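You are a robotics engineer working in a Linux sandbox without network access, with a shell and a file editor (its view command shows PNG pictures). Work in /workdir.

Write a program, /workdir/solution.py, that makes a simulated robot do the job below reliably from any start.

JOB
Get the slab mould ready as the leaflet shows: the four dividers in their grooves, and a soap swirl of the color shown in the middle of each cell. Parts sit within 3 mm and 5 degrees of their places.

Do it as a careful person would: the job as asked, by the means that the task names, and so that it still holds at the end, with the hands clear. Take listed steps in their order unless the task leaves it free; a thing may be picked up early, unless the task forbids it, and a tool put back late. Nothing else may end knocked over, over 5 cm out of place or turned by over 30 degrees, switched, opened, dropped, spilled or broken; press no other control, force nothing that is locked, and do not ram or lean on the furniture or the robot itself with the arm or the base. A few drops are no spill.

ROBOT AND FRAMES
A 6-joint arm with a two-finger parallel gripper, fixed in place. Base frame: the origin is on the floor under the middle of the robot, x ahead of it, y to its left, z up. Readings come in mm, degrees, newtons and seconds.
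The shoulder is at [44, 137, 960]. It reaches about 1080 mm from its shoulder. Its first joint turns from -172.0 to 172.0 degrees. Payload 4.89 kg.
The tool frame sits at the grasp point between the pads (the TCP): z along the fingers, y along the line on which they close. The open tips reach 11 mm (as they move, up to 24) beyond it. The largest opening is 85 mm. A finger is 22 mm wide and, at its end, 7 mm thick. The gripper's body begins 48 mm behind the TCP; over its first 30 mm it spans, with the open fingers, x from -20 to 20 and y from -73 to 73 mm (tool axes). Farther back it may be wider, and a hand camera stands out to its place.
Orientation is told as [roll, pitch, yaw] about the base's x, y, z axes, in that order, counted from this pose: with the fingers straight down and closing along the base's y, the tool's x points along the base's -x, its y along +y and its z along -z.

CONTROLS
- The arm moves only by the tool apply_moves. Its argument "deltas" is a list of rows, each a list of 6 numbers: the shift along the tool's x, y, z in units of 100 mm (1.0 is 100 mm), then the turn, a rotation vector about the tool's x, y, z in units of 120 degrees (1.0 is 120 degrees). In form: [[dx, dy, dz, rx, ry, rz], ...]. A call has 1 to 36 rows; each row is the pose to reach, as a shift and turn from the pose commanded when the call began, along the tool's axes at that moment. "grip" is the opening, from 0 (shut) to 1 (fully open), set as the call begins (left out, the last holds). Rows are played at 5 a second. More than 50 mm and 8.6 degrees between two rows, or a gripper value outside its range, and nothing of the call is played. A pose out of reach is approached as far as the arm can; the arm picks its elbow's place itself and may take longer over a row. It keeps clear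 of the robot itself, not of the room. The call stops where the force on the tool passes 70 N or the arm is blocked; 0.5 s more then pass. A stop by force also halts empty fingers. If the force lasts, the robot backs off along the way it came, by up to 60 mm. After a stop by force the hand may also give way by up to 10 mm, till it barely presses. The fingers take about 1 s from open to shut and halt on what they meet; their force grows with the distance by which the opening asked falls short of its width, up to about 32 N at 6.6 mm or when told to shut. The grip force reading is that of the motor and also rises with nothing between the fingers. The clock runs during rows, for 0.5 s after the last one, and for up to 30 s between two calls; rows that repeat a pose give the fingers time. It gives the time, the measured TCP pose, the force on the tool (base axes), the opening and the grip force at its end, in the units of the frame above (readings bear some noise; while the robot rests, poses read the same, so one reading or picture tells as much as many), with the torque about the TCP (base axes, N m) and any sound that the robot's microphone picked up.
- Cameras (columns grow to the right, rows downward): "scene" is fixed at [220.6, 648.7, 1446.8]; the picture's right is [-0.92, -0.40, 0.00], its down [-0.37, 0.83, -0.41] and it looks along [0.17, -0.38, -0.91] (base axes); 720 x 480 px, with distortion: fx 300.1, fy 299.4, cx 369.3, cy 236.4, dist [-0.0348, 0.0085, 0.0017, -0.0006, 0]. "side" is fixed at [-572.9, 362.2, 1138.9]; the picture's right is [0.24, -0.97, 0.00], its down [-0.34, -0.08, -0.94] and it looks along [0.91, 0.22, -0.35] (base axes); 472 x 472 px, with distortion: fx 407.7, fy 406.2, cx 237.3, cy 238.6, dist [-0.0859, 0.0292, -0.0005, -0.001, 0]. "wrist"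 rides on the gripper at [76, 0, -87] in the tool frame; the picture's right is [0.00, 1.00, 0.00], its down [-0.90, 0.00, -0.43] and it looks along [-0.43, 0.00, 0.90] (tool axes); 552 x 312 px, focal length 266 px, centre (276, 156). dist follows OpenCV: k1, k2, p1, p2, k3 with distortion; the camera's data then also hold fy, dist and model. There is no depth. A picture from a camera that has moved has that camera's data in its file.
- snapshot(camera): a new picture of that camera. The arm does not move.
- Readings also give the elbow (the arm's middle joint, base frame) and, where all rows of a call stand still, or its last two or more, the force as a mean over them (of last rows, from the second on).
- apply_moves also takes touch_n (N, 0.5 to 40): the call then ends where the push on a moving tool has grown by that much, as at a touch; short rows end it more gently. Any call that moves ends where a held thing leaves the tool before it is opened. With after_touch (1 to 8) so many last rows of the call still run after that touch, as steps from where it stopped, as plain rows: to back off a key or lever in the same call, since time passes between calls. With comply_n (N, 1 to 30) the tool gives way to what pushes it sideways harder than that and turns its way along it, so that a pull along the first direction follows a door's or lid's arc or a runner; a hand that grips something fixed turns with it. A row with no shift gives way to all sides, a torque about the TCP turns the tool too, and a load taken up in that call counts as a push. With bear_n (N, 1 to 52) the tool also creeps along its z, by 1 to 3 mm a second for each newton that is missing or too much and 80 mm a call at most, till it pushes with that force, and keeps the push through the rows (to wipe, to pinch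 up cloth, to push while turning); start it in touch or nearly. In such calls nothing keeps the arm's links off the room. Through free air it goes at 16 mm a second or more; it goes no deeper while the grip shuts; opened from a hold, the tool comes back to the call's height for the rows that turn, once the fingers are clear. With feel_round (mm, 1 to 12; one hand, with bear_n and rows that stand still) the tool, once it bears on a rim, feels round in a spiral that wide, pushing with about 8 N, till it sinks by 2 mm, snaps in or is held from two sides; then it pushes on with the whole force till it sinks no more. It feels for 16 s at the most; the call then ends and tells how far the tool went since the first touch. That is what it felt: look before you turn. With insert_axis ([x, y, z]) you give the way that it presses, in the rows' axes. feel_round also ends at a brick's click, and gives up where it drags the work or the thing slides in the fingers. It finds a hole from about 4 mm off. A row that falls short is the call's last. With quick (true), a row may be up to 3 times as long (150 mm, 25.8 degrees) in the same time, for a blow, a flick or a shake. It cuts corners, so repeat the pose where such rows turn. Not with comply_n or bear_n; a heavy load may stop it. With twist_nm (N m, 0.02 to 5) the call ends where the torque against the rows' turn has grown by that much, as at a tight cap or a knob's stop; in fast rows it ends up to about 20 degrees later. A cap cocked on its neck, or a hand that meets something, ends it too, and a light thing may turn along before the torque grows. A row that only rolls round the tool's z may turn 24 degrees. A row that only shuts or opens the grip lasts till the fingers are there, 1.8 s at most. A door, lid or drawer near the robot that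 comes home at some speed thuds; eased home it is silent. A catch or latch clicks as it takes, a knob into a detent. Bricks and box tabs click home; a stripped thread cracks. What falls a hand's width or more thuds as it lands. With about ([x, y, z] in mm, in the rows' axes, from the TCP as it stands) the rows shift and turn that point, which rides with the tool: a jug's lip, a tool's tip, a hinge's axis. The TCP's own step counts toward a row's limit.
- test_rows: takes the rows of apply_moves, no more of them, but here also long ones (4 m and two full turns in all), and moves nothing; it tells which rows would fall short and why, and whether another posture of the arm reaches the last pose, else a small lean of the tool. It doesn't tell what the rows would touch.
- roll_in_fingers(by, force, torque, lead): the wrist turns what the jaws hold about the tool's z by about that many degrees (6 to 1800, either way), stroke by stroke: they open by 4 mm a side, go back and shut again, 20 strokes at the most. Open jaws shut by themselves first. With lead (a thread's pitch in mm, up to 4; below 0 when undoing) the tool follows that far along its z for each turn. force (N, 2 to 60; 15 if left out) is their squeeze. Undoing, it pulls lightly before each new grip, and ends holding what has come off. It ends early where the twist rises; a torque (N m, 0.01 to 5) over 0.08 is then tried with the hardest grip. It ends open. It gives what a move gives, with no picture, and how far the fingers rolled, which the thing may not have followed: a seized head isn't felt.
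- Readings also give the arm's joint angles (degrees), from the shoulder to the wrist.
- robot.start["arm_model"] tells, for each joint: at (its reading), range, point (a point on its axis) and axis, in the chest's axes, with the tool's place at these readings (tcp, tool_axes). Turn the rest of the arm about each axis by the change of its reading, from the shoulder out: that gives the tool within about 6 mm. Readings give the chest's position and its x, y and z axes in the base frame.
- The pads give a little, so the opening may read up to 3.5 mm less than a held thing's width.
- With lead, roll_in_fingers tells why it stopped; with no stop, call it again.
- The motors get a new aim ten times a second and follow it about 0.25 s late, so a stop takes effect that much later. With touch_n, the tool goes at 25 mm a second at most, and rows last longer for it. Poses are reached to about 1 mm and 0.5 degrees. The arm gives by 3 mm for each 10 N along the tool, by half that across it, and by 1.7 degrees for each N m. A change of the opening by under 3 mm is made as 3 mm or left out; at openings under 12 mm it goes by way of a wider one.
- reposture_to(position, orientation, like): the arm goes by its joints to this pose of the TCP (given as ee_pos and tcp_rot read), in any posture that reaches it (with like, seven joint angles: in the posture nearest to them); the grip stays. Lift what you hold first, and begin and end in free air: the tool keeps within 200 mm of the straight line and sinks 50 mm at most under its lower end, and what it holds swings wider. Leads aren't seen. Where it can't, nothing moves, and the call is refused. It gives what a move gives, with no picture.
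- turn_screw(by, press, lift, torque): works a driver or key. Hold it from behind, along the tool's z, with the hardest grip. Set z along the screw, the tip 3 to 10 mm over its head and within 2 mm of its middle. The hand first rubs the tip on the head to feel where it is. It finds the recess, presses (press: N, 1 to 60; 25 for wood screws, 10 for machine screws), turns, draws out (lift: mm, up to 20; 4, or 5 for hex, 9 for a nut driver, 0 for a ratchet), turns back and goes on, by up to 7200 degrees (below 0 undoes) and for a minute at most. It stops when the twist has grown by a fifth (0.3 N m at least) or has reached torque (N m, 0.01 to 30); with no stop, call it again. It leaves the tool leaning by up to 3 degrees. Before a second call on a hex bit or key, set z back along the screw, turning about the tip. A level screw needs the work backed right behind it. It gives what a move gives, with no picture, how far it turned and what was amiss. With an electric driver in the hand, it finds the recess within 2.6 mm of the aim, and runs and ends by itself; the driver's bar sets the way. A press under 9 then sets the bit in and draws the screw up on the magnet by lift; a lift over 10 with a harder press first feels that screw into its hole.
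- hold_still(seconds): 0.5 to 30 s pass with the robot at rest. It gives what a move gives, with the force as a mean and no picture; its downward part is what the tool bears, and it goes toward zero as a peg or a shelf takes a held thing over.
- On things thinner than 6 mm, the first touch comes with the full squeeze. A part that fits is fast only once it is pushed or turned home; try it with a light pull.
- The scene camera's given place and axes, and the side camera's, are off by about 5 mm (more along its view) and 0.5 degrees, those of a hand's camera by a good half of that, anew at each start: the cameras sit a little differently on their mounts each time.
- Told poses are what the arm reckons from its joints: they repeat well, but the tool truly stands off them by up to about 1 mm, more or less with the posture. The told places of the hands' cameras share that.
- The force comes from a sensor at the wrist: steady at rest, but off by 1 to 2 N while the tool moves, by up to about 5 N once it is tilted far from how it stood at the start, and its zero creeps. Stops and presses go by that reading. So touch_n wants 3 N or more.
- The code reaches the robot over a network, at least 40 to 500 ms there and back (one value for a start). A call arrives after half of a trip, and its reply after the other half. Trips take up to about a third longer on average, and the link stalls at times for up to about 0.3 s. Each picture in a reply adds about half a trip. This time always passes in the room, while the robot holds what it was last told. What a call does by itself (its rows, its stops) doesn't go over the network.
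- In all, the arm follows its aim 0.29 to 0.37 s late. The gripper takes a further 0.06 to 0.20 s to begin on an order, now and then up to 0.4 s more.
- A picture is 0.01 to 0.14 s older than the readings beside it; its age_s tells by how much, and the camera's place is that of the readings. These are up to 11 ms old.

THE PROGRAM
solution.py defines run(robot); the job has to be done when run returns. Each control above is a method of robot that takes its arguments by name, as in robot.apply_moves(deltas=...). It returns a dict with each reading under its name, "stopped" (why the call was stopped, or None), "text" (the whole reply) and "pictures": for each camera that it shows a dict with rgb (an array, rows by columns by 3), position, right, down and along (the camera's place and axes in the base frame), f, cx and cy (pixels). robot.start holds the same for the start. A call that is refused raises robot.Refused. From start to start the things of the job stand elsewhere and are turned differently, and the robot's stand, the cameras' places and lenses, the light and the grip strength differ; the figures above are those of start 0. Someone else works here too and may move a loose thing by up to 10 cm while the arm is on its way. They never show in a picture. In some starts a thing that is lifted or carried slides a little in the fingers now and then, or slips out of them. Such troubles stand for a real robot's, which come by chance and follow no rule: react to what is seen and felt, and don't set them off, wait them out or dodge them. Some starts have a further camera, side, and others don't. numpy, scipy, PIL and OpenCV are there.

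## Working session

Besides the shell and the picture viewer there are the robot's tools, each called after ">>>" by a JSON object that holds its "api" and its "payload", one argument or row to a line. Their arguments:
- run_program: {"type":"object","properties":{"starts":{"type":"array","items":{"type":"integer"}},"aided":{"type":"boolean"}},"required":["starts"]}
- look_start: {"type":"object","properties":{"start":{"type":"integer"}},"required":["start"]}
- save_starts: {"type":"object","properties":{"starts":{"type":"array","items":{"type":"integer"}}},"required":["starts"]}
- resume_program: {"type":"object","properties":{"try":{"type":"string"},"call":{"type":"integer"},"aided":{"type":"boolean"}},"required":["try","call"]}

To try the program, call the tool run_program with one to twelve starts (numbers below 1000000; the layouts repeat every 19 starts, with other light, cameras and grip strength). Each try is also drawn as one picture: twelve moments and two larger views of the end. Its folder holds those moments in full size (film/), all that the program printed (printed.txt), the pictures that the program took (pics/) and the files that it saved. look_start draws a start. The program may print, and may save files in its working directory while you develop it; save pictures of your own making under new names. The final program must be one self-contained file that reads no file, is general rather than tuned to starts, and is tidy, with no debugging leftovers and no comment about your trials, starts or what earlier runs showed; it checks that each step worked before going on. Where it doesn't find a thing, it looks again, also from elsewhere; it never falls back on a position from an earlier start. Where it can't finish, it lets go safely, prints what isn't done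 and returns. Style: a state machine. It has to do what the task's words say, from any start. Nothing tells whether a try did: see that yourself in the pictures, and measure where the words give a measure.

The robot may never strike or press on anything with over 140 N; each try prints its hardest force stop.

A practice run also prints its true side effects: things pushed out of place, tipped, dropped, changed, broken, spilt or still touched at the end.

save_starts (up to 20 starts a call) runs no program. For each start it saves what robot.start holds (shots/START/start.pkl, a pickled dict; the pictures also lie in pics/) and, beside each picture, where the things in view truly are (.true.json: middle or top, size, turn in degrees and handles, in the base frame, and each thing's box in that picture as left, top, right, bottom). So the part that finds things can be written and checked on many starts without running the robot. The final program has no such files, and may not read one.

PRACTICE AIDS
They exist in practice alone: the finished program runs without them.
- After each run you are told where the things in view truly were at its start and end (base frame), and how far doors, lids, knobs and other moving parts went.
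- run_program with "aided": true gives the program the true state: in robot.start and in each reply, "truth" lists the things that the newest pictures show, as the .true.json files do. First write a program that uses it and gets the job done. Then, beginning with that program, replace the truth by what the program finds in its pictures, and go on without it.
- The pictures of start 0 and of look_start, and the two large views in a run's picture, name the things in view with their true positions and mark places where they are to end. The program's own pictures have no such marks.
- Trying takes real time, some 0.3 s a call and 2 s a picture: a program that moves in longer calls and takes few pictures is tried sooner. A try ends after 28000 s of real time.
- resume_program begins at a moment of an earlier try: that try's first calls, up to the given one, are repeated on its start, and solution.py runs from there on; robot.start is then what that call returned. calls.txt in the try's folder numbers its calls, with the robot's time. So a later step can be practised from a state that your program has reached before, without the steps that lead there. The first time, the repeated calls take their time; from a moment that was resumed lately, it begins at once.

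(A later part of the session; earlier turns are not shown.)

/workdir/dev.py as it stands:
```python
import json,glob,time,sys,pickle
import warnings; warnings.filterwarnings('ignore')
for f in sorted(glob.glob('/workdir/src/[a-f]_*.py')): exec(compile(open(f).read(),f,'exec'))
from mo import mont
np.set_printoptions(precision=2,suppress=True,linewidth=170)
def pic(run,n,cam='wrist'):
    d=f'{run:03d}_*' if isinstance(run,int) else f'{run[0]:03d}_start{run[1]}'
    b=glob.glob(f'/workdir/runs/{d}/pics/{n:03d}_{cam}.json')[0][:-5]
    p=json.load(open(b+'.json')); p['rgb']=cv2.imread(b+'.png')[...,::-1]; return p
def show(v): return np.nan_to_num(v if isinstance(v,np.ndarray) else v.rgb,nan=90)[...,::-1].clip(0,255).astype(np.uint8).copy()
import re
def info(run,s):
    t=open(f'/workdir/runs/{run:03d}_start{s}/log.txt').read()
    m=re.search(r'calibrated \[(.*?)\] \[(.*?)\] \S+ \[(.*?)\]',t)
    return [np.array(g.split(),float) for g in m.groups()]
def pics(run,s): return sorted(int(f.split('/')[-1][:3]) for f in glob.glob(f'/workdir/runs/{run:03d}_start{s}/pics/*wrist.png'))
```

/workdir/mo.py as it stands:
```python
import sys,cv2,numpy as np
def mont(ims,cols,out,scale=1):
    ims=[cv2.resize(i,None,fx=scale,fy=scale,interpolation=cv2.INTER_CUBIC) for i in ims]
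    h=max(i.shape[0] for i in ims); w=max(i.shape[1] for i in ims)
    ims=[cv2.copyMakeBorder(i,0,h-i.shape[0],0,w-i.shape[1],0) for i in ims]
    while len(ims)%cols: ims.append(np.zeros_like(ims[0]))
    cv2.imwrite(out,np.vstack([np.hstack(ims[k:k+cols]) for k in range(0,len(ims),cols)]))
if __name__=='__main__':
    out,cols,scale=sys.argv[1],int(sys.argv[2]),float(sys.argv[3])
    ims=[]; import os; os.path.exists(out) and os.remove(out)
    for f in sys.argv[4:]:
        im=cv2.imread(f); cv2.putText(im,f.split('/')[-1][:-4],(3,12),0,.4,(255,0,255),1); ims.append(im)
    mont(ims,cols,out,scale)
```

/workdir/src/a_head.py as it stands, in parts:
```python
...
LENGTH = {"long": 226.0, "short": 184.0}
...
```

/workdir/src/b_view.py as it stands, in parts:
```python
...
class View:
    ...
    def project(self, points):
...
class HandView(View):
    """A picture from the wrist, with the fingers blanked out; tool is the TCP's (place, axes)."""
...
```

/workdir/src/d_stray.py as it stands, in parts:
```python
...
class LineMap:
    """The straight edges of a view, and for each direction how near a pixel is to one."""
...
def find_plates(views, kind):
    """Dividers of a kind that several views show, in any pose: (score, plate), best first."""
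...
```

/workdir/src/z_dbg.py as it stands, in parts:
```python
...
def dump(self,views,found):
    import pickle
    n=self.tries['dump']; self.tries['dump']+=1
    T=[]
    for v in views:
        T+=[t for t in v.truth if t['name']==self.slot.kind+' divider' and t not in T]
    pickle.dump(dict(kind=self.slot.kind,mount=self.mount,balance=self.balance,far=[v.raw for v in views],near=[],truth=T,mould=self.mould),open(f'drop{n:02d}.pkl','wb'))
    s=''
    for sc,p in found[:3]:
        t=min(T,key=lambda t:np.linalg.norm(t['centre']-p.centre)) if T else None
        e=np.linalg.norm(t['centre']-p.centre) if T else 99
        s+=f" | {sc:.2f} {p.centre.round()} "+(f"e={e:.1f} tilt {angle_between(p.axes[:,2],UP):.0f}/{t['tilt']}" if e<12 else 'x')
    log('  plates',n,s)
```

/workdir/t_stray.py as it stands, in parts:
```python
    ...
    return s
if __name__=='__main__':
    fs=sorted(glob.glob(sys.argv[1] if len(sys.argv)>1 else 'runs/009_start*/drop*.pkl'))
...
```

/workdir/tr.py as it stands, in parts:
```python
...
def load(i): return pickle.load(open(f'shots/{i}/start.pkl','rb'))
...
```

>>> {"api": "run_program", "payload": {
  "starts": [13,15],
  "aided": true
}}

```text
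start 13: the program ran to its end; ended at 1685 s after 529 calls; force stops 0; side effects: none; picture: runs/013_start13/film.png
truly, at the start (base frame, mm): slab mould middle [313.0, 543.0, 758.0], turned 78.0 degrees; long divider middle [24.0, 457.0, 766.0], turned 73.0 degrees; short divider middle [-72.0, 485.0, 766.0], turned 73.0 degrees; long divider middle [72.0, 443.0, 766.0], turned 73.0 degrees; short divider middle [-24.0, 471.0, 766.0], turned 73.0 degrees; red soap swirl middle [603.0, 372.0, 757.0], turned -86.0 degrees; yellow soap swirl middle [551.0, 434.0, 756.0], turned -85.0 degrees; green soap swirl middle [591.0, 521.0, 757.0], turned 8.0 degrees; yellow soap swirl middle [668.0, 444.0, 757.0], turned 55.0 degrees; green soap swirl middle [663.0, 525.0, 757.0], turned 102.0 degrees; red soap swirl middle [671.0, 369.0, 757.0], turned 149.0 degrees; green soap swirl middle [726.0, 529.0, 757.0], turned -164.0 degrees; red soap swirl middle [738.0, 375.0, 757.0], turned -117.0 degrees; yellow soap swirl middle [736.0, 454.0, 757.0], turned -70.0 degrees; swirl board middle [666.0, 447.0, 743.0], turned 4.0 degrees
truly, at the end (base frame, mm): slab mould middle [338.0, 486.0, 758.0], turned 78.0 degrees; long divider middle [309.0, 492.0, 771.0], turned 78.0 degrees; short divider middle [242.0, 508.0, 779.0], turned -102.0 degrees; long divider middle [367.0, 480.0, 771.0], turned -102.0 degrees; short divider middle [242.0, 507.0, 783.0], turned -102.0 degrees; red soap swirl middle [603.0, 372.0, 757.0], turned -86.0 degrees; yellow soap swirl middle [551.0, 434.0, 756.0], turned -85.0 degrees; green soap swirl middle [591.0, 521.0, 757.0], turned 8.0 degrees; yellow soap swirl middle [668.0, 444.0, 757.0], turned 55.0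 degrees; green soap swirl middle [663.0, 525.0, 757.0], turned 102.0 degrees; red soap swirl middle [671.0, 369.0, 757.0], turned 149.0 degrees; green soap swirl middle [726.0, 529.0, 757.0], turned -164.0 degrees; red soap swirl middle [738.0, 375.0, 757.0], turned -117.0 degrees; yellow soap swirl middle [736.0, 454.0, 757.0], turned -70.0 degrees; divider board middle [0.0, 464.0, 749.0], turned -16.0 degrees; swirl board middle [666.0, 447.0, 743.0], turned 4.0 degrees
  LOST 61.3 [287.6 487.9 841. ]
  MOULD MOVED [ 313.   543.7  776.6 -101.8] [ 334.8  488.   776.5 -101.7]
  MOULD MOVED [ 334.8  487.4  776.4 -101.8] [ 336.5  490.4  774.8 -101.9]
  LOST 265.8 [236.7 434.3 846.4]
  MOULD MOVED [ 336.5  490.4  774.8 -101.9] [ 335.2  488.2  776.8 -101.7]
  MOULD MOVED [ 335.3  487.5  775.6 -101.9] [ 334.   487.3  776.8 -101.8]
  MOULD MOVED [ 334.   487.3  776.8 -101.8] [ 335.2  487.3  777.7 -101.8]
  LOST 420.6 [298.4 460.6 854. ]
  LOST 497.1 [275.3 457.3 861.1]
  LOST 650.4 [207.2 455.4 857.6]
  MOULD MOVED [ 335.1  487.6  775.8 -101.9] [ 332.5  487.3  778.1 -102. ]
  MOULD MOVED [ 332.5  487.3  778.1 -102. ] [ 335.5  488.5  776.7 -101.8]
  MOULD MOVED [ 335.5  488.5  776.7 -101.8] [ 335.6  490.1  779.4 -101.6]
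  MOULD MOVED [ 335.6  490.1  779.4 -101.6] [ 329.5  486.5  779.3 -102. ]
  MOULD MOVED [ 329.5  486.5  779.3 -102. ] [ 334.5  487.7  776.5 -101.8]
  LOST 779.5 [213.5 459.2 844.9]
  MOULD MOVED [ 335.7  488.7  777.5 -101.7] [ 335.   487.6  777.6 -101.8]
  MOULD MOVED [ 335.   487.6  777.6 -101.8] [ 333.9  487.3  777.  -101.8]
  MOULD MOVED [ 333.9  487.3  777.  -101.8] [ 335.1  487.7  775.6 -101.9]
  travel stopped stopped in row 7: the held thing left the tool; the commanded pose is now the measured one [156.9 483.9 862.4] [238.1 507.6 841.6]
  MOULD MOVED [ 335.1  487.7  775.6 -101.9] [ 338.2  487.3  776.4 -101.7]
  MOULD MOVED [ 338.3  486.9  775.7 -101.8] [ 337.   486.5  777.2 -101.8]
  MOULD MOVED [ 337.   486.5  777.2 -101.8] [ 338.8  487.4  776.6 -101.7]
Not finished: picking up a divider failed 14 times.

start 15: the program ran to its end; ended at 699 s after 248 calls; force stops 0; side effects: none; picture: runs/013_start15/film.png
truly, at the start (base frame, mm): slab mould middle [515.0, 275.0, 758.0], turned -34.0 degrees; long divider middle [304.0, 448.0, 766.0], turned 46.0 degrees; short divider middle [232.0, 517.0, 766.0], turned 46.0 degrees; long divider middle [340.0, 414.0, 766.0], turned 46.0 degrees; short divider middle [268.0, 483.0, 766.0], turned 46.0 degrees; red soap swirl middle [585.0, -5.0, 757.0], turned -143.0 degrees; yellow soap swirl middle [637.0, 37.0, 757.0], turned -96.0 degrees; green soap swirl middle [704.0, 85.0, 757.0], turned -49.0 degrees; yellow soap swirl middle [680.0, -21.0, 757.0], turned -2.0 degrees; green soap swirl middle [747.0, 27.0, 757.0], turned 45.0 degrees; red soap swirl middle [619.0, -64.0, 757.0], turned 92.0 degrees; green soap swirl middle [783.0, -23.0, 757.0], turned 139.0 degrees; red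 soap swirl middle [684.0, -129.0, 757.0], turned 122.0 degrees; yellow soap swirl middle [725.0, -73.0, 757.0], turned -127.0 degrees; swirl board middle [682.0, -18.0, 743.0], turned -53.0 degrees
truly, at the end (base frame, mm): slab mould middle [516.0, 275.0, 758.0], turned -35.0 degrees; long divider middle [313.0, 434.0, 766.0], turned 49.0 degrees; short divider middle [237.0, 500.0, 766.0], turned 49.0 degrees; long divider middle [412.0, 389.0, 742.0], turned 49.0 degrees; short divider middle [275.0, 467.0, 766.0], turned 49.0 degrees; red soap swirl middle [585.0, -5.0, 757.0], turned -143.0 degrees; yellow soap swirl middle [637.0, 37.0, 757.0], turned -96.0 degrees; green soap swirl middle [704.0, 85.0, 757.0], turned -49.0 degrees; yellow soap swirl middle [680.0, -21.0, 757.0], turned -2.0 degrees; green soap swirl middle [747.0, 27.0, 757.0], turned 45.0 degrees; red soap swirl middle [619.0, -64.0, 757.0], turned 92.0 degrees; green soap swirl middle [783.0, -23.0, 757.0], turned 139.0 degrees; red soap swirl middle [684.0, -129.0, 757.0], turned 122.0 degrees; yellow soap swirl middle [725.0, -73.0, 757.0], turned -127.0 degrees; divider board middle [294.0, 451.0, 749.0], turned -41.0 degrees; slab mould leaflet middle [816.0, 398.0, 873.0], turned -46.0 degrees
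  LOST 45.3 [504.4 318.6 845.2]
  MOULD MOVED [514.9 274.9 777.4 -34.1] [516.1 275.7 776.7 -34.2]
  MOULD MOVED [516.1 275.7 776.7 -34.2] [515.2 274.8 776.9 -34.2]
  LOST 165.3 [443.1 341.3 846.4]
  MOULD MOVED [515.2 274.2 777.4 -34.1] [514.4 276.3 779.1 -34.2]
  MOULD MOVED [514.4 276.3 779.1 -34.2] [515.2 275.5 778.1 -34.2]
  MOULD MOVED [515.2 274.1 777.6 -34.1] [514.3 276.6 779.2 -34.2]
  MOULD MOVED [514.3 276.6 779.2 -34.2] [515.3 275.4 778.  -34.1]
  MOULD MOVED [515.3 275.4 778.  -34.1] [516.4 274.2 776.8 -34.5]
  MOULD MOVED [516.  273.5 777.9 -34.5] [515.  275.9 779.  -34.5]
  MOULD MOVED [515.  275.9 779.  -34.5] [516.1 275.2 778.  -34.5]
  MOULD MOVED [516.1 273.5 777.7 -34.5] [515.3 275.7 778.7 -34.5]
  MOULD MOVED [515.3 275.7 778.7 -34.5] [516.  274.7 777.8 -34.5]
  MOULD MOVED [516.7 274.2 776.7 -34.5] [515.8 273.4 777.6 -34.5]
  MOULD MOVED [515.8 273.4 777.6 -34.5] [515.3 275.5 778.6 -34.5]
  MOULD MOVED [515.3 275.5 778.6 -34.5] [516.1 274.8 778.1 -34.5]
  MOULD MOVED [516.  274.  777.3 -34.5] [515.1 275.7 779.2 -34.5]
  MOULD MOVED [515.1 275.7 779.2 -34.5] [516.  274.7 777.9 -34.5]
  MOULD MOVED [516.  273.6 777.5 -34.5] [515.2 275.4 778.7 -34.5]
  MOULD MOVED [516.1 273.7 777.7 -34.5] [515.2 275.6 778.8 -34.5]
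  MOULD MOVED [515.2 275.6 778.8 -34.5] [516.1 274.8 777.9 -34.5]
  MOULD MOVED [516.3 273.7 777.5 -34.5] [515.1 275.5 778.5 -34.5]
  MOULD MOVED [515.1 275.5 778.5 -34.5] [516.1 274.8 778.  -34.5]
  MOULD MOVED [516.1 273.7 777.6 -34.5] [515.2 275.7 778.9 -34.5]
  MOULD MOVED [515.2 275.7 778.9 -34.5] [516.1 274.8 777.9 -34.5]
  MOULD MOVED [516.1 273.8 777.4 -34.5] [515.4 275.4 778.8 -34.5]
  MOULD MOVED [515.4 275.4 778.8 -34.5] [516.3 274.8 777.8 -34.5]
  MOULD MOVED [516.  273.4 777.7 -34.4] [515.1 275.4 778.7 -34.5]
  MOULD MOVED [515.1 275.4 778.7 -34.5] [516.1 275.  777.9 -34.5]
  MOULD MOVED [516.  273.5 777.4 -34.5] [515.1 275.4 778.7 -34.5]
  MOULD MOVED [515.1 275.4 778.7 -34.5] [516.  274.8 778.  -34.5]
  MOULD MOVED [516.2 273.5 777.5 -34.5] [515.4 275.6 778.5 -34.5]
  MOULD MOVED [515.4 275.6 778.5 -34.5] [516.3 274.7 777.9 -34.5]
Not finished: picking up a divider failed 14 times.
```

```bash
cd /workdir && for s in 13 15; do echo == $s; grep -E "DROP|RECOV|plates|pick |shut|laid|scoop |stood|reached|seat depth|stopped" runs/013_start$s/log.txt | cut -c1-170; done
```

```text
== 13
DROP long 0.59
  plates 0  | 0.74 [267. 431. 772.] e=0.5 tilt 88/89 | 0.20 [254. 433. 788.] x
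  plates 1  | 0.76 [267. 432. 772.] e=0.8 tilt 88/89 | 0.51 [ 23. 457. 766.] e=0.6 tilt 2/0
  pick 19 [284.9 480.1 782.4] [-8.9  3.3  0.  69.6] (np.float64(57.98061092438971), np.float64(39.98061092438971), np.float64(9.953398403302591))
  reached -5.7
  plates 2  | 0.78 [267. 432. 771.] e=1.0 tilt 88/89 | 0.52 [ 23. 457. 766.] e=1.0 tilt 1/0
  pick 19 [251.  389.4 798.6] [-9.   3.3  0.  69.6] (np.float64(57.98150900860179), np.float64(39.98150900860179), np.float64(9.94750099935608))
  reached -0.2
  shut 40.0
  laid [-0.   0.   1.2] 40.0 [-0. -0.  0.]
  plates 3  | 0.80 [238. 508. 778.] e=0.8 tilt 89/90 | 0.54 [ 24. 457. 767.] e=0.8 tilt 1/0
  scoop [223.6 511.5 801.4] [-10.7 -50.9   0.   78.1]
  shut 4.8 [ 1.1 -1.4 11.8]
  stood [-0.  -0.   1.9]
RECOVERED after 3 seeks
DROP long 0.36
  plates 4  | 0.56 [ 24. 457. 767.] e=0.8 tilt 1/0 | 0.55 [142. 452. 759.] e=1.7 tilt 3/0
  plates 5  | 0.59 [141. 453. 755.] e=5.6 tilt 1/0 | 0.51 [ 23. 457. 766.] e=0.7 tilt 1/0
  pick 1 [141.1 452.7 787.9] [ 0. -0.  0. 75.] (np.float64(20.351995957154237), 4.0, np.float64(0.03765183607269128))
  reached 6.9
  shut 4.0
  stood [ 0.  -0.  -4.7]
RECOVERED after 1 seeks
  seat depth 0.1 [0.1 0.2 0.7] 4.0
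DROP long 0.97
  plates 6  | 0.64 [257. 492. 784.] e=1.3 tilt 7/7 | 0.48 [364. 479. 770.] e=2.4 tilt 0/0
  pick 1 [257.3 496.5 816.5] [-7.   1.5  0.  77.7] (np.float64(20.32831489578196), 4.0, np.float64(0.032757170030505836))
  reached 7.0
  shut 4.0
  stood [-0.   0.   0.5]
RECOVERED after 1 seeks
DROP long 0.69
  plates 7  | 0.57 [187. 478. 758.] e=3.0 tilt 1/0 | 0.43 [364. 481. 770.] e=1.0 tilt 0/0
  plates 8  | 0.56 [366. 482. 769.] e=3.1 tilt 1/0 | 0.51 [189. 478. 760.] e=0.7 tilt 1/0
  pick 1 [188.9 477.5 792.6] [ 0.1 -0.   0.  77. ] (np.float64(20.184330618546216), 4.0, np.float64(0.010327283724284398))
  reached 7.1
  shut 4.0
  stood [ 0.  -0.   0.4]
RECOVERED after 1 seeks
  seat depth -0.6 [-0.4 -0.3  0.6] 4.0
DROP short 0.49
  plates 9  | 0.38 [274. 498. 764.] x | 0.33 [383. 460. 788.] x | 0.32 [414. 453. 771.] x
  plates 10  | 0.48 [101. 470. 760.] e=8.9 tilt 5/0 | 0.33 [266. 485. 777.] x | 0.29 [407. 493. 772.] x
  plates 11  | 0.50 [-79. 487. 762.] e=8.2 tilt 16/0 | 0.37 [261. 479. 765.] x | 0.34 [252. 488. 776.] x
  plates 12  | 0.37 [-74. 486. 767.] e=2.5 tilt 7/0 | 0.28 [-108.  300.  737.] x | 0.24 [214. 550. 760.] x
DROP short 0.57
  plates 13  | 0.72 [128. 475. 753.] e=0.9 tilt 85/86 | 0.46 [130. 472. 742.] e=11.0 tilt 85/86 | 0.39 [271. 496. 760.] x
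  plates 14  | 0.71 [129. 475. 755.] e=2.0 tilt 79/86 | 0.40 [259. 481. 777.] x | 0.38 [252. 488. 777.] x
  pick 13 [129.8 476.2 771.1] [ -2.6   4.4   0.  210.8] (np.float64(57.26179875186867), np.float64(39.26179875186867), np.float64(4.86172509475671))
  reached -1.0
  shut 40.0
  travel stopped stopped in row 7: the held thing left the tool; the commanded pose is now the measured one [156.9 483.9 862.4] [238.1 507.6 841.6]
  laid [-11.8  -3.2  -1.2] 0.0 [-0. -0.  0.]
  plates 15  | 0.69 [133. 485. 752.] e=1.8 tilt 90/95 | 0.44 [388. 474. 786.] x | 0.43 [388. 461. 787.] x
  plates 16  | 0.66 [135. 484. 753.] e=1.4 tilt 101/95 | 0.49 [116. 457. 752.] e=0.8 tilt 95/90 | 0.39 [264. 485. 773.] x
  pick 13 [134.8 485.3 769.5] [ -3.2  -0.1   0.  -88.9] (np.float64(57.246881962437456), np.float64(39.246881962437456), np.float64(4.960276100717915))
  reached -3.4
  shut 40.4
  laid [ 0.  -0.  -0.6] 40.0 [-0. -0.  0.]
  plates 17  | 0.65 [118. 457. 752.] e=1.7 tilt 83/87 | 0.56 [242. 508. 780.] e=0.8 tilt 85/90 | 0.43 [384. 467. 791.] x
  plates 18  | 0.73 [120. 457. 753.] e=1.7 tilt 83/87 | 0.54 [243. 508. 779.] e=1.0 tilt 84/90
  pick 10 [120.8 458.  770. ] [ -2.4   3.4   0.  214.7] (np.float64(57.672000551831715), np.float64(39.672000551831715), np.float64(2.1564669305682544))
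  reached 0.5
  shut 40.0
  laid [0. 0. 8.] 40.0 [-0. -0.  0.]
  plates 19  | 0.58 [242. 507. 784.] e=1.2 tilt 84/90 | 0.47 [384. 471. 792.] x
  pick 4 [242.1 506.7 802.1] [ 0.5 -0.1  0.  78.5] (np.float64(57.80450804942888), np.float64(39.80450804942888), np.float64(1.2845712927010242))
  reached 6.9
  shut 40.0
  laid [0.  0.  6.3] 40.0 [-0. -0.  0.]
  plates 20  | 0.58 [242. 507. 783.] e=0.9 tilt 84/90 | 0.44 [384. 472. 792.] x | 0.43 [386. 462. 788.] x
  pick 4 [241.7 507.1 801.4] [ 0.3 -0.1  0.  78.5] (np.float64(57.796855817060845), np.float64(39.796855817060845), np.float64(1.3348965039068101))
  reached 7.0
  shut 40.0
  laid [0.  0.  5.9] 40.0 [-0. -0.  0.]
  plates 21  | 0.57 [242. 507. 786.] e=3.1 tilt 94/90 | 0.42 [386. 462. 788.] x
  pick 3 [241.8 507.4 804.4] [-0.2  0.   0.  77.9] (np.float64(57.89989182635978), np.float64(39.89989182635978), np.float64(0.6575458387174998))
  reached 6.9
  shut 40.0
  laid [0.  0.  8.5] 40.0 [-0. -0.  0.]
  plates 22  | 0.62 [242. 506. 784.] e=1.1 tilt 84/90 | 0.44 [386. 462. 786.] x
  pick 4 [241.5 505.8 801.9] [ 0.6 -0.1  0.  78.6] (np.float64(57.799399848981366), np.float64(39.799399848981366), np.float64(1.3181652196329279))
  reached 7.1
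  shut 40.0
  laid [0.  0.  6.8] 40.0 [-0. -0.  0.]
  plates 23  | 0.62 [240. 507. 783.] e=1.5 tilt 94/90 | 0.42 [383. 468. 792.] x
  pick 3 [240.5 507.  801.4] [ 0.2 -0.   0.  77.9] (np.float64(57.87733715276266), np.float64(39.87733715276266), np.float64(0.8057686985383921))
  reached 7.1
  shut 40.0
  laid [0.  0.  5.8] 40.0 [-0. -0.  0.]
  plates 24  | 0.58 [240. 507. 786.] e=3.0 tilt 84/90 | 0.45 [384. 472. 792.] x
  pick 4 [240.2 507.3 803.7] [ 0.2 -0.   0.  78.1] (np.float64(57.76601482806415), np.float64(39.76601482806415), np.float64(1.5377561119311474))
  reached 7.2
  shut 40.0
  laid [0.  0.  8.7] 40.0 [-0. -0.  0.]
  plates 25  | 0.63 [242. 507. 785.] e=2.5 tilt 94/90 | 0.43 [383. 463. 791.] x
  pick 3 [242.1 507.1 803.9] [-0.5  0.1  0.  78.3] (np.float64(57.89064009559644), np.float64(39.89064009559644), np.float64(0.7183421910816324))
  reached 7.2
  shut 40.0
  laid [0.  0.  8.1] 40.0 [-0. -0.  0.]
  plates 26  | 0.60 [241. 507. 785.] e=2.0 tilt 84/90 | 0.46 [384. 471. 792.] x
  pick 4 [241.2 506.7 802.7] [ 0.9 -0.2  0.  78.7] (np.float64(57.78336251866265), np.float64(39.78336251866265), np.float64(1.4236435563225018))
  reached 6.9
  shut 40.0
  laid [0.  0.  7.7] 40.0 [-0. -0.  0.]
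  plates 27  | 0.66 [241. 507. 785.] e=2.0 tilt 94/90 | 0.46 [384. 471. 792.] x
  pick 3 [241.1 507.1 803.6] [-0.8  0.2  0.  78.4] (np.float64(57.91560074718113), np.float64(39.91560074718113), np.float64(0.5543277842110824))
  reached 7.0
  shut 40.0
  laid [0.  0.  7.4] 40.0 [-0. -0.  0.]
  plates 28  | 0.66 [241. 507. 786.] e=2.9 tilt 95/90 | 0.47 [384. 473. 792.] x
  pick 3 [241.  506.9 804.2] [-0.3  0.1  0.  78.1] (np.float64(57.87458027597971), np.float64(39.87458027597971), np.float64(0.8238880171625784))
  reached 7.1
  shut 40.0
  laid [0.  0.  8.3] 40.0 [-0. -0.  0.]
  plates 29  | 0.59 [241. 507. 786.] e=2.7 tilt 84/90 | 0.44 [384. 472. 792.] x
  pick 4 [240.6 507.  803.4] [-0.1  0.   0.  77.8] (np.float64(57.75189481432043), np.float64(39.75189481432043), np.float64(1.6306493241995386))
  reached 6.9
  shut 40.0
  laid [0.  0.  8.3] 40.0 [-0. -0.  0.]
== 15
DROP long 0.89
  plates 0  | 0.79 [497. 305. 768.] e=1.0 tilt 93/93 | 0.13 [358. 548. 744.] x | 0.08 [545. 329. 755.] x
  pick 5 [499.  304.7 787.2] [  1.7   7.3   0.  -13.3] (np.float64(57.956786392484986), np.float64(39.956786392484986), np.float64(0.28377491140946115))
  reached 7.0
  shut 40.0
  laid [ 0. -0.  0.] 40.0 [ 0. -0.  0.]
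  plates 1  | 0.80 [460. 193. 779.] e=0.7 tilt 89/90
  scoop [456.5 173.6 804.9] [ 53.9  -8.9   0.  -24.3]
  shut 4.9 [0.3 3.2 4.7]
  stood [-0.   0.1  4.5]
RECOVERED after 2 seeks
DROP long 0.44
  plates 2  | 0.66 [401. 398. 745.] e=0.4 tilt 96/98 | 0.57 [304. 448. 766.] e=0.5 tilt 1/0
  plates 3  | 0.77 [401. 398. 745.] e=0.6 tilt 98/98
  pick 6 [401.3 397.6 762.5] [-0.3  0.3  0.  43.5] (np.float64(57.634028237372505), np.float64(39.634028237372505), np.float64(2.406501849772919))
  reached -28.8
  plates 4  | 0.77 [401. 397. 745.] e=0.6 tilt 98/98
  pick 12 [383.4 380.6 762.4] [-0.2  0.2  0.  43.4] (np.float64(57.580067809557875), np.float64(39.580067809557875), np.float64(7.674993319428955))
  reached -4.2
  shut 0.0
  plates 5  | 0.68 [413. 388. 743.] e=1.5 tilt 97/90
  pick 23 [468.8 453.6 760.5] [-0.1  0.1  0.  49.3] (np.float64(57.700948382325635), np.float64(39.700948382325635), np.float64(19.161560724878132))
  reached -5.8
  plates 6  | 0.68 [413. 388. 743.] e=1.4 tilt 97/90 | 0.48 [313. 434. 766.] e=0.6 tilt 0/0
  pick 83 [468.6 453.3 760.6] [ 0.  -0.   0.  49.3] (np.float64(57.73999558066817), np.float64(39.73999558066817), np.float64(18.904593081006475))
  reached -6.0
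  plates 7  | 0.69 [413. 388. 743.] e=1.5 tilt 97/90
  pick 149 [468.9 453.4 760.2] [-0.1  0.1  0.  49.3] (np.float64(57.70958452538856), np.float64(39.70958452538856), np.float64(19.104719477054836))
  reached -5.9
  plates 8  | 0.69 [413. 388. 743.] e=1.6 tilt 96/90
  pick 203 [468.6 453.4 760.8] [-0.1  0.1  0.  49.3] (np.float64(57.75549913314613), np.float64(39.75549913314613), np.float64(18.80258824459313))
  reached -5.8
  plates 9  | 0.71 [412. 388. 743.] e=1.3 tilt 96/90 | 0.53 [312. 434. 766.] e=0.7 tilt 0/0
  pick 263 [468.5 453.5 760.5] [-0.1  0.1  0.  49.3] (np.float64(57.75559131683201), np.float64(39.75559131683201), np.float64(18.801981766239194))
  reached -5.8
  plates 10  | 0.69 [413. 388. 743.] e=1.6 tilt 97/90
  pick 323 [468.6 453.3 760.7] [ 0.  -0.   0.  49.3] (np.float64(57.69689144728129), np.float64(39.69689144728129), np.float64(19.18826402140177))
  reached -5.8
  plates 11  | 0.70 [413. 388. 743.] e=1.4 tilt 97/90 | 0.51 [313. 434. 766.] e=0.6 tilt 0/0
  pick 387 [468.8 453.4 760.3] [-0.   0.   0.  49.3] (np.float64(57.70496249268064), np.float64(39.70496249268064), np.float64(19.13514019789784))
  reached -6.1
  plates 12  | 0.70 [413. 388. 743.] e=1.4 tilt 97/90 | 0.51 [313. 434. 766.] e=0.6 tilt 0/0
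  pick 444 [468.7 453.5 760.4] [-0.1  0.1  0.  49.3] (np.float64(57.72599238161388), np.float64(39.72599238161388), np.float64(18.996737780646892))
  reached -5.9
  plates 13  | 0.68 [413. 388. 743.] e=1.7 tilt 97/90 | 0.50 [313. 434. 766.] e=0.4 tilt 0/0
  pick 503 [468.8 453.5 760.6] [-0.1  0.1  0.  49.3] (np.float64(57.68832786363524), np.float64(39.68832786363524), np.float64(19.244633664787745))
  reached -5.6
  plates 14  | 0.69 [413. 388. 743.] e=1.3 tilt 97/90
  pick 568 [468.6 453.3 760.2] [-0.1  0.1  0.  49.3] (np.float64(57.721048793569636), np.float64(39.721048793569636), np.float64(19.029270454817627))
  reached -6.2
  plates 15  | 0.68 [413. 388. 743.] e=1.4 tilt 97/90 | 0.50 [312. 434. 766.] e=0.6 tilt 0/0
  pick 626 [468.6 453.3 760.3] [-0.1  0.1  0.  49.3] (np.float64(57.70577664228793), np.float64(39.70577664228793), np.float64(19.12978164381537))
  reached -6.0
  plates 16  | 0.69 [413. 388. 743.] e=1.5 tilt 97/90
  pick 688 [468.9 453.5 760.2] [-0.1  0.1  0.  49.3] (np.float64(57.691117965042146), np.float64(39.691117965042146), np.float64(19.226267426427807))
  reached -6.2
```

```bash
cd /workdir && cat > t_ov.py <<'E'
from dev import *
def overlay(views,kind,found,segs=False,k=1.):
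    ims=[]
    for v in views:
        im=cv2.resize(show(v),None,fx=k,fy=k,interpolation=cv2.INTER_CUBIC)
        if segs:
            m=LineMap(v); im[cv2.resize(m.near.max(0),None,fx=k,fy=k,interpolation=cv2.INTER_NEAREST)>.99]=(255,255,0)
        for (sc,p),col in zip(found,((0,255,0),(0,0,255),(255,0,255))):
            h=LENGTH[kind]/2
            q=((v.project(p.centre+np.array([(-h,0,-20),(h,0,-20),(h,0,20),(-h,0,20)])@p.axes.T)+.5)*k).astype(np.int32)
            for c in q: cv2.circle(im,tuple(c.tolist()),2,col,-1)
            cv2.putText(im,f'{sc:.2f}',tuple(q[2].tolist()),0,.4,col,1)
        ims.append(im)
    return ims
if __name__=='__main__':
    ims=[]
    for f in sys.argv[1:]:
        r=pickle.load(open(f,'rb'))
        views=[HandView(p,r['mount'],r['balance'],0,4) for p in r['far']]
        ims+=overlay(views,r['kind'],find_plates(views,r['kind']),False,.85)
    mont(ims,4,'v/a.png')
E
python3 t_ov.py runs/013_start15/drop0{3,5}.pkl runs/013_start13/drop{09,10,11}.pkl
```

```text
(no output)
```

View /workdir/v/a.png

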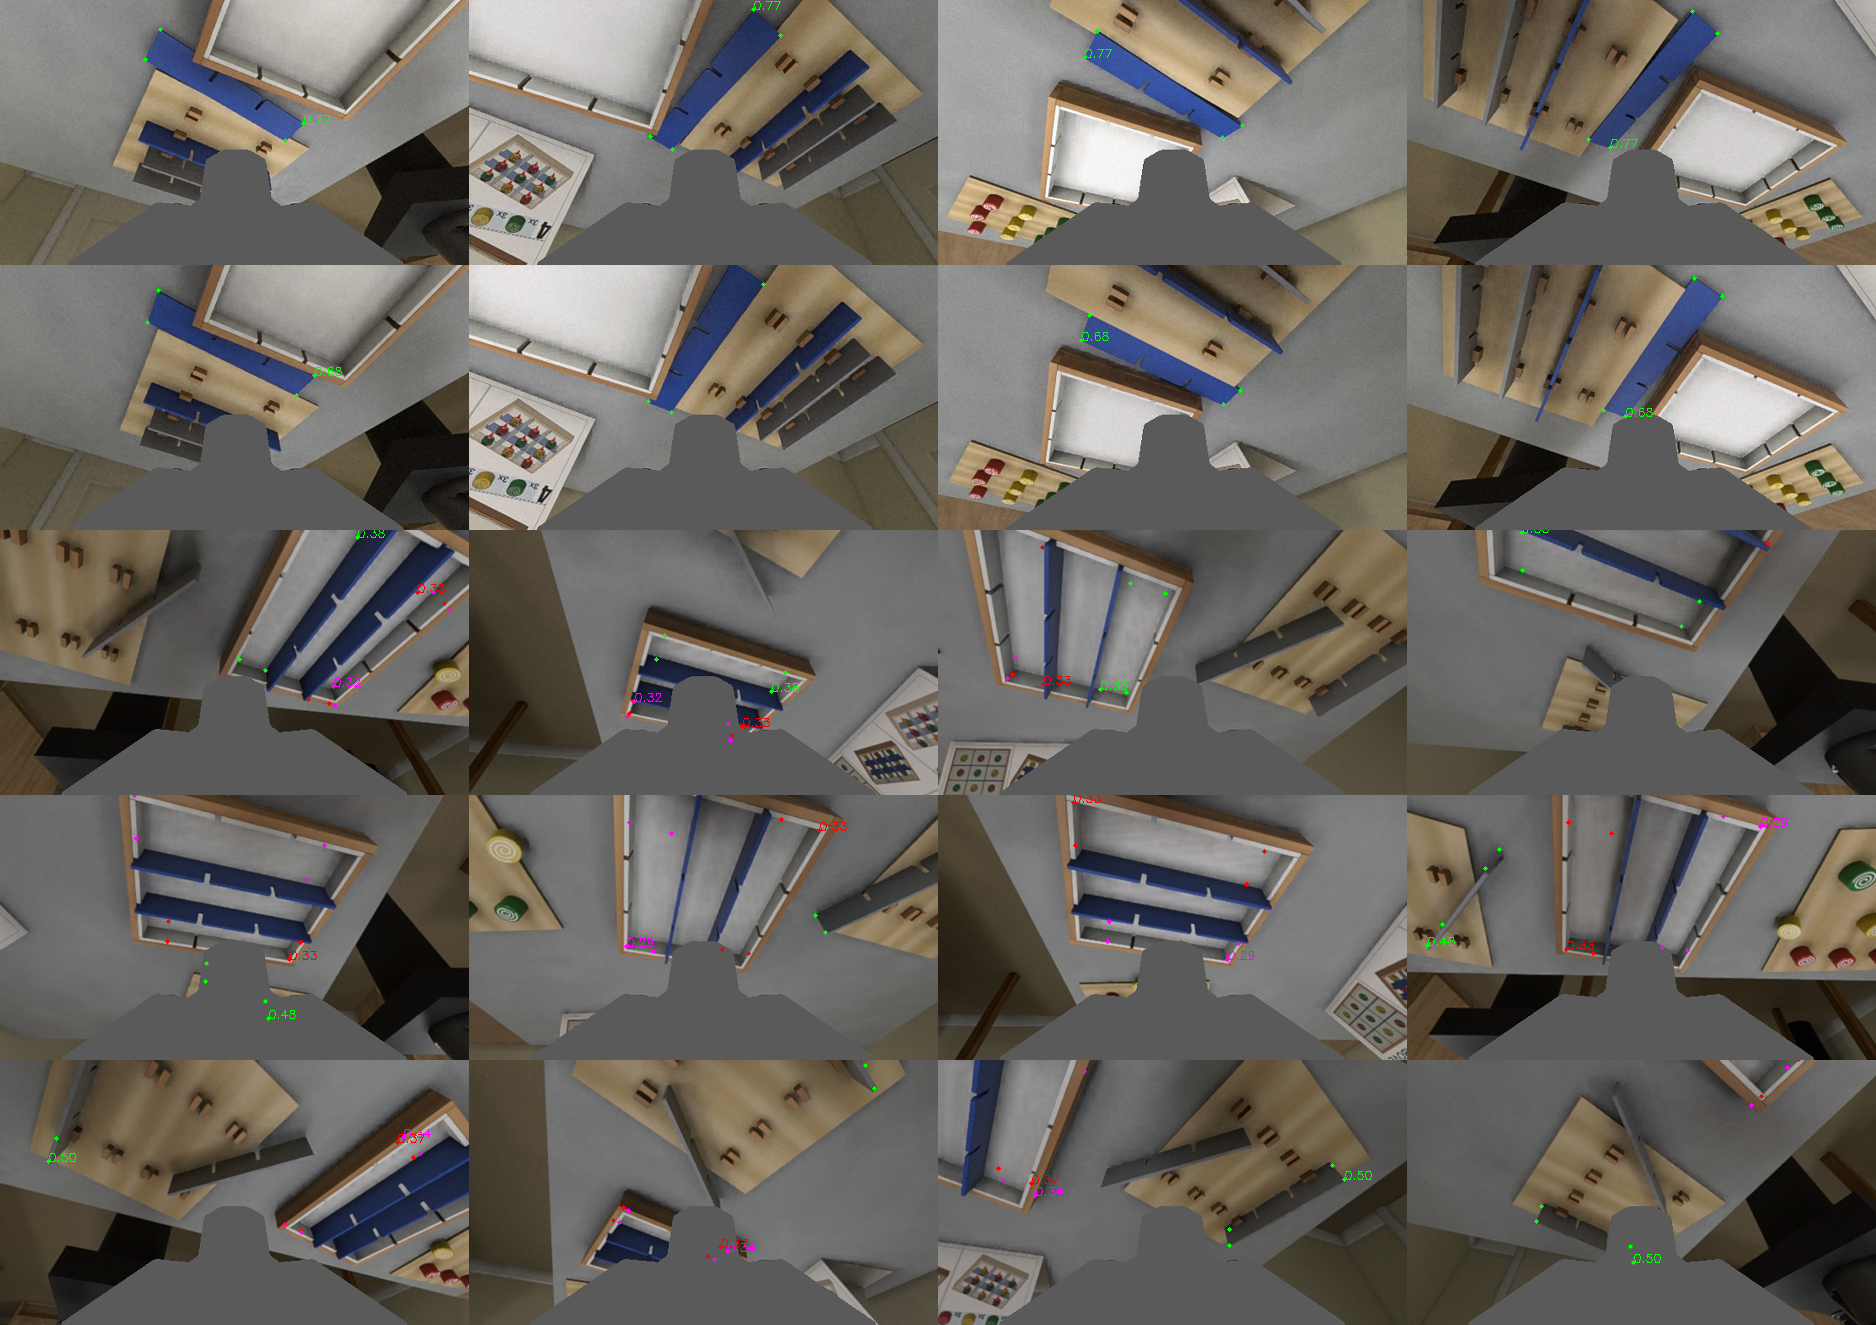

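```bash
cd /workdir; ls; wc -l src/*.py; cat build.sh; cat src/a_head.py src/b_view.py
```

```text
base.py
build.sh
col.py
dev.py
exp1.py
fit1.py
fit2.py
meas.py
mo.py
mont.py
mont2.py
pics
runs
shots
solution.py
src
start0
sw1.py
t1.py
t_coarse.py
t_coarse2.py
t_ov.py
t_seat.py
t_stray.py
tr.py
v
x_drop.py
   78 src/a_head.py
  159 src/b_view.py
  107 src/c_mould.py
  111 src/d_divider.py
  171 src/d_stray.py
  132 src/e_swirl.py
  112 src/f_arm.py
   56 src/f_grips.py
  685 src/g_job.py
   22 src/z_dbg.py
 1633 total
#!/bin/bash
cd /workdir
if [ "$1" = release ]; then cat src/[a-y]_*.py | grep -v '#DBG' > solution.py; else cat src/[a-z]_*.py > solution.py; fi
python3 -c "import ast;ast.parse(open('solution.py').read())"; wc -l solution.py
"""Sets up the slab mould: four dividers into their grooves, a swirl into each cell.

Lengths are in mm and angles in degrees, in the robot's base frame unless said otherwise.
"""
from collections import Counter, namedtuple
from itertools import combinations

import cv2
import numpy as np
from scipy.ndimage import gaussian_filter1d, map_coordinates
from scipy.optimize import least_squares
from scipy.spatial.transform import Rotation

# The kit. The mould's own axes are u (along its long side) and v.
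TABLE = 740.0
BOARD = TABLE + 6.0
BOARD_HALF = (110.0, 130.0)
RIM = TABLE + 37.0
FLOOR = TABLE + 11.0
WALL_HALF = (114.0, 93.0)       # to the inner face of the wooden walls
WALL, LINER, GROOVE = 9.0, 5.0, 5.0
PITCH = (74.0, 60.0)            # of the cells
LENGTH = {"long": 226.0, "short": 184.0}
THICK, TALL = 4.0, 40.0
SWIRL_RADIUS, SWIRL_TALL = 15.0, 22.0

# The leaflet's view from above, with u to the right and v up.
PLAN = (("red", "yellow", "green"),
        ("yellow", "green", "red"),
        ("green", "red", "yellow"))

FULL_OPENING = 85.0
UP = np.array([0.0, 0.0, 1.0])


# ---------------------------------------------------------------- geometry

def heading(yaw):
    return np.array([np.cos(np.radians(yaw)), np.sin(np.radians(yaw)), 0.0])


def bearing(vector):
    return float(np.degrees(np.arctan2(vector[1], vector[0])))


def wrap(angle, period=360.0):
    return (angle + period / 2) % period - period / 2


def unit(vector):
    return vector / np.linalg.norm(vector, axis=-1, keepdims=True)


def turn(rotvec):
    return Rotation.from_rotvec(rotvec, degrees=True).as_matrix()


def angle_between(a, b):
    return float(np.degrees(np.arccos(np.clip(unit(a) @ unit(b), -1, 1))))


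def at_height(point, z):
    return np.array([point[0], point[1], z], float)


def gap(a, b):
    """Distance between two points as seen from above."""
    return float(np.hypot(a[0] - b[0], a[1] - b[1]))


def placed(pose, points):
    """Base-frame places of points given in the frame of a pose (x, y, z, yaw)."""
    return np.asarray(points, float) @ turn(UP * pose[3]).T + pose[:3]


def local(pose, points):
    return (np.asarray(points, float) - pose[:3]) @ turn(UP * pose[3])


# ---------------------------------------------------------------- pictures

class View:
    """A picture with its camera model; mount is a correction (shift, turn) of the told pose."""

    def __init__(self, picture, mount=np.zeros(6)):
        self.rgb = np.array(picture["rgb"], np.float32)
        axes = np.stack([picture["right"], picture["down"], picture["along"]], 1)
        self.told = np.array(picture["position"], float), Rotation.from_matrix(axes).as_matrix()
        self.focal = np.array([picture["f"], picture.get("fy", picture["f"])], float)
        self.middle = np.array([picture["cx"], picture["cy"]], float) - 0.5
        self.dist = np.array(picture.get("dist", np.zeros(5)), float)
        self.remount(mount)

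    def remount(self, mount):
        origin, axes = self.told
        self.origin, self.axes = origin + axes @ mount[:3], axes @ turn(mount[3:])

    def project(self, points):
        d = (points - self.origin) @ self.axes
        depth = np.maximum(d[..., 2], 1e-3)
        x, y = np.clip(d[..., 0] / depth, -3, 3), np.clip(d[..., 1] / depth, -3, 3)
        if self.dist.any():
            k1, k2, p1, p2, k3 = self.dist
            r = np.minimum(x * x + y * y, 3.5)
            gain = 1 + r * (k1 + r * (k2 + r * k3))
            x, y = (x * gain + 2 * p1 * x * y + p2 * (r + 2 * x * x),
                    y * gain + p1 * (r + 2 * y * y) + 2 * p2 * x * y)
        return np.stack([x, y], -1) * self.focal + self.middle

    def pixels(self, uv):
        """Colours at picture places; NaN outside the picture and on the hand."""
        return np.stack([map_coordinates(self.rgb[..., k], [uv[..., 1], uv[..., 0]],
                                         order=1, cval=np.nan) for k in range(3)], -1)

    def colours(self, points):
        return self.pixels(self.project(points))

    def plan(self, centre, reach, step):
        """The level plane through centre as a picture, with the place of each of its pixels."""
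        ticks = np.arange(-int(reach / step), int(reach / step) + 1) * step
        x, y = np.meshgrid(ticks, ticks)
        places = np.stack([x, y, np.zeros_like(x)], -1) + centre
        uv = self.project(places).astype(np.float32)
        image = cv2.remap(self.rgb, uv[..., 0], uv[..., 1], cv2.INTER_LINEAR,
                          borderMode=cv2.BORDER_CONSTANT, borderValue=(np.nan,) * 3)
        return image, places


class HandView(View):
    """A picture from the wrist, with the fingers blanked out; tool is the TCP's (place, axes)."""

    CAMERA_PLACE = np.array([76.5, 0.0, -86.9])
    CAMERA_AXES = np.array([[0.0, -0.9028, -0.4301], [1.0, 0.0, 0.0], [0.0, -0.4301, 0.9028]])
    # Outline of a finger and its links in pixels from its tip, outward and down: shut and open.
    OUTLINE = np.array([[(0, 0), (14, 0), (31, 10), (38, 56), (52, 66), (92, 62), (220, 150),
                         (0, 150), (0, 40)],
                        [(0, 0), (21, 0), (51, 12), (76, 41), (99, 72), (150, 79), (245, 150),
                         (40, 150), (-3, 36)]], float)

    def __init__(self, picture, mount, balance, opening, margin):
        super().__init__(picture, mount)
        self.rgb *= balance
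        axes = self.told[1] @ self.CAMERA_AXES.T
        self.tool = self.told[0] - axes @ self.CAMERA_PLACE, axes
        share = np.clip(opening / FULL_OPENING, 0, 1)
        outline = (1 - share) * self.OUTLINE[0] + share * self.OUTLINE[1]
        hand = np.zeros(self.rgb.shape[:2], np.uint8)
        for side in (-1, 1):
            tip = self.project(self.from_tool([11.0, side * opening / 2, tip_depth(opening) - 2]))
            cv2.fillPoly(hand, [np.round(tip + outline * [side, 1]).astype(np.int32)], 1)
        self.rgb[cv2.dilate(hand, disc(margin)) > 0] = np.nan

    def from_tool(self, points):
        return np.asarray(points, float) @ self.tool[1].T + self.tool[0]

    def to_tool(self, points):
        return (np.asarray(points, float) - self.tool[0]) @ self.tool[1]


def tip_depth(opening):
    """How far the fingertips reach beyond the TCP."""
    return 24.0 - 13.0 * (opening / FULL_OPENING) ** 3


def disc(radius):
    return cv2.getStructuringElement(cv2.MORPH_ELLIPSE, (2 * radius + 1,) * 2)


def tints(rgb):
    """Warmth (red over blue) and redness (red over green); neither depends on brightness."""
    r, g, b = np.moveaxis(np.log(np.maximum(rgb, 0) + 4.0), -1, 0)
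    return r - b, r - g


def find_outlines(view, centre, reach, half, flanks, step=3.0, count=1):
    """Rectangles whose outline is wood-coloured against flanks, given as (mm outward, weight).

    Returns (score, pose) pairs, best first."""
    image, _ = view.plan(centre, reach * 1.2, step)
    warmth = tints(image)[0]
    mid = warmth.shape[0] // 2
    best, best_yaw = np.full(warmth.shape, -9.0, np.float32), np.zeros(warmth.shape)

    def turned(values, yaw, border):
        matrix = cv2.getRotationMatrix2D((mid, mid), yaw, 1.0)
        return cv2.warpAffine(values, matrix, values.shape, borderValue=border)

    for yaw in np.arange(0.0, 180.0, 3.0):
        level = turned(warmth, yaw, np.nan)
        sides = []
        for axis in (0, 1):
            span = 2 * int(half[1 - axis] / step) + 1
            for sign in (-1, 1):
                contrast = sum(weight * np.nan_to_num(np.clip(
                    level - np.roll(level, -sign * round(out / step), 1 - axis), -0.35, 0.35))
                    for out, weight in flanks) / 0.35
                along = cv2.blur(contrast, (1, span) if axis == 0 else (span, 1))
                sides.append(np.roll(along, -sign * round(half[axis] / step), 1 - axis))
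        score = turned(0.7 * np.mean(sides, 0) + 0.3 * np.min(sides, 0), -yaw, -9.0)
        best_yaw[score > best] = yaw
        best = np.maximum(best, score)
    found = []
    for _ in range(count):
        row, col = np.unravel_index(best.argmax(), best.shape)
        place = centre + step * np.array([col - mid, row - mid, 0.0])
        found.append((float(best[row, col]), np.r_[place, best_yaw[row, col]]))
        cv2.circle(best, (int(col), int(row)), int(150 / step), -9.0, -1)
    return found


def find_mould(view, centre, reach, count=1):
    """Rough poses of things at the height of centre that look like the mould's rim, best first."""
    half = [h + WALL / 2 for h in WALL_HALF]
    found = find_outlines(view, centre[:3], reach, half, ((-9.0, 0.7), (12.0, 0.3)), count=count)
    return [(score, pose) for score, pose in found if score > 0.3]


def find_boards(view, centre, reach):
    """Rough poses of the board with the dividers and the one with the swirls, by name."""
    half = [h - 6.0 for h in BOARD_HALF]
    boards = {}
    for score, pose in find_outlines(view, at_height(centre, BOARD), reach, half,
                                     ((12.0, 1.0),), count=4):
        if score < 0.3:
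            break
        image = view.plan(at_height(pose, BOARD + 12.0), 105.0, 2.0)[0]
        warmth, redness = (t[np.isfinite(t)] for t in tints(image))
        if warmth.size < 2000:
            continue
        blue = np.percentile(warmth, 75) - np.percentile(warmth, 2)
        green, red = np.abs(np.percentile(redness, [1, 99]) - np.median(redness))
        if red > 0.42 and green > 0.28:
            boards.setdefault("swirls", pose)
        elif blue > 0.64 and green < 0.42:
            boards.setdefault("dividers", pose)
    return boards
```

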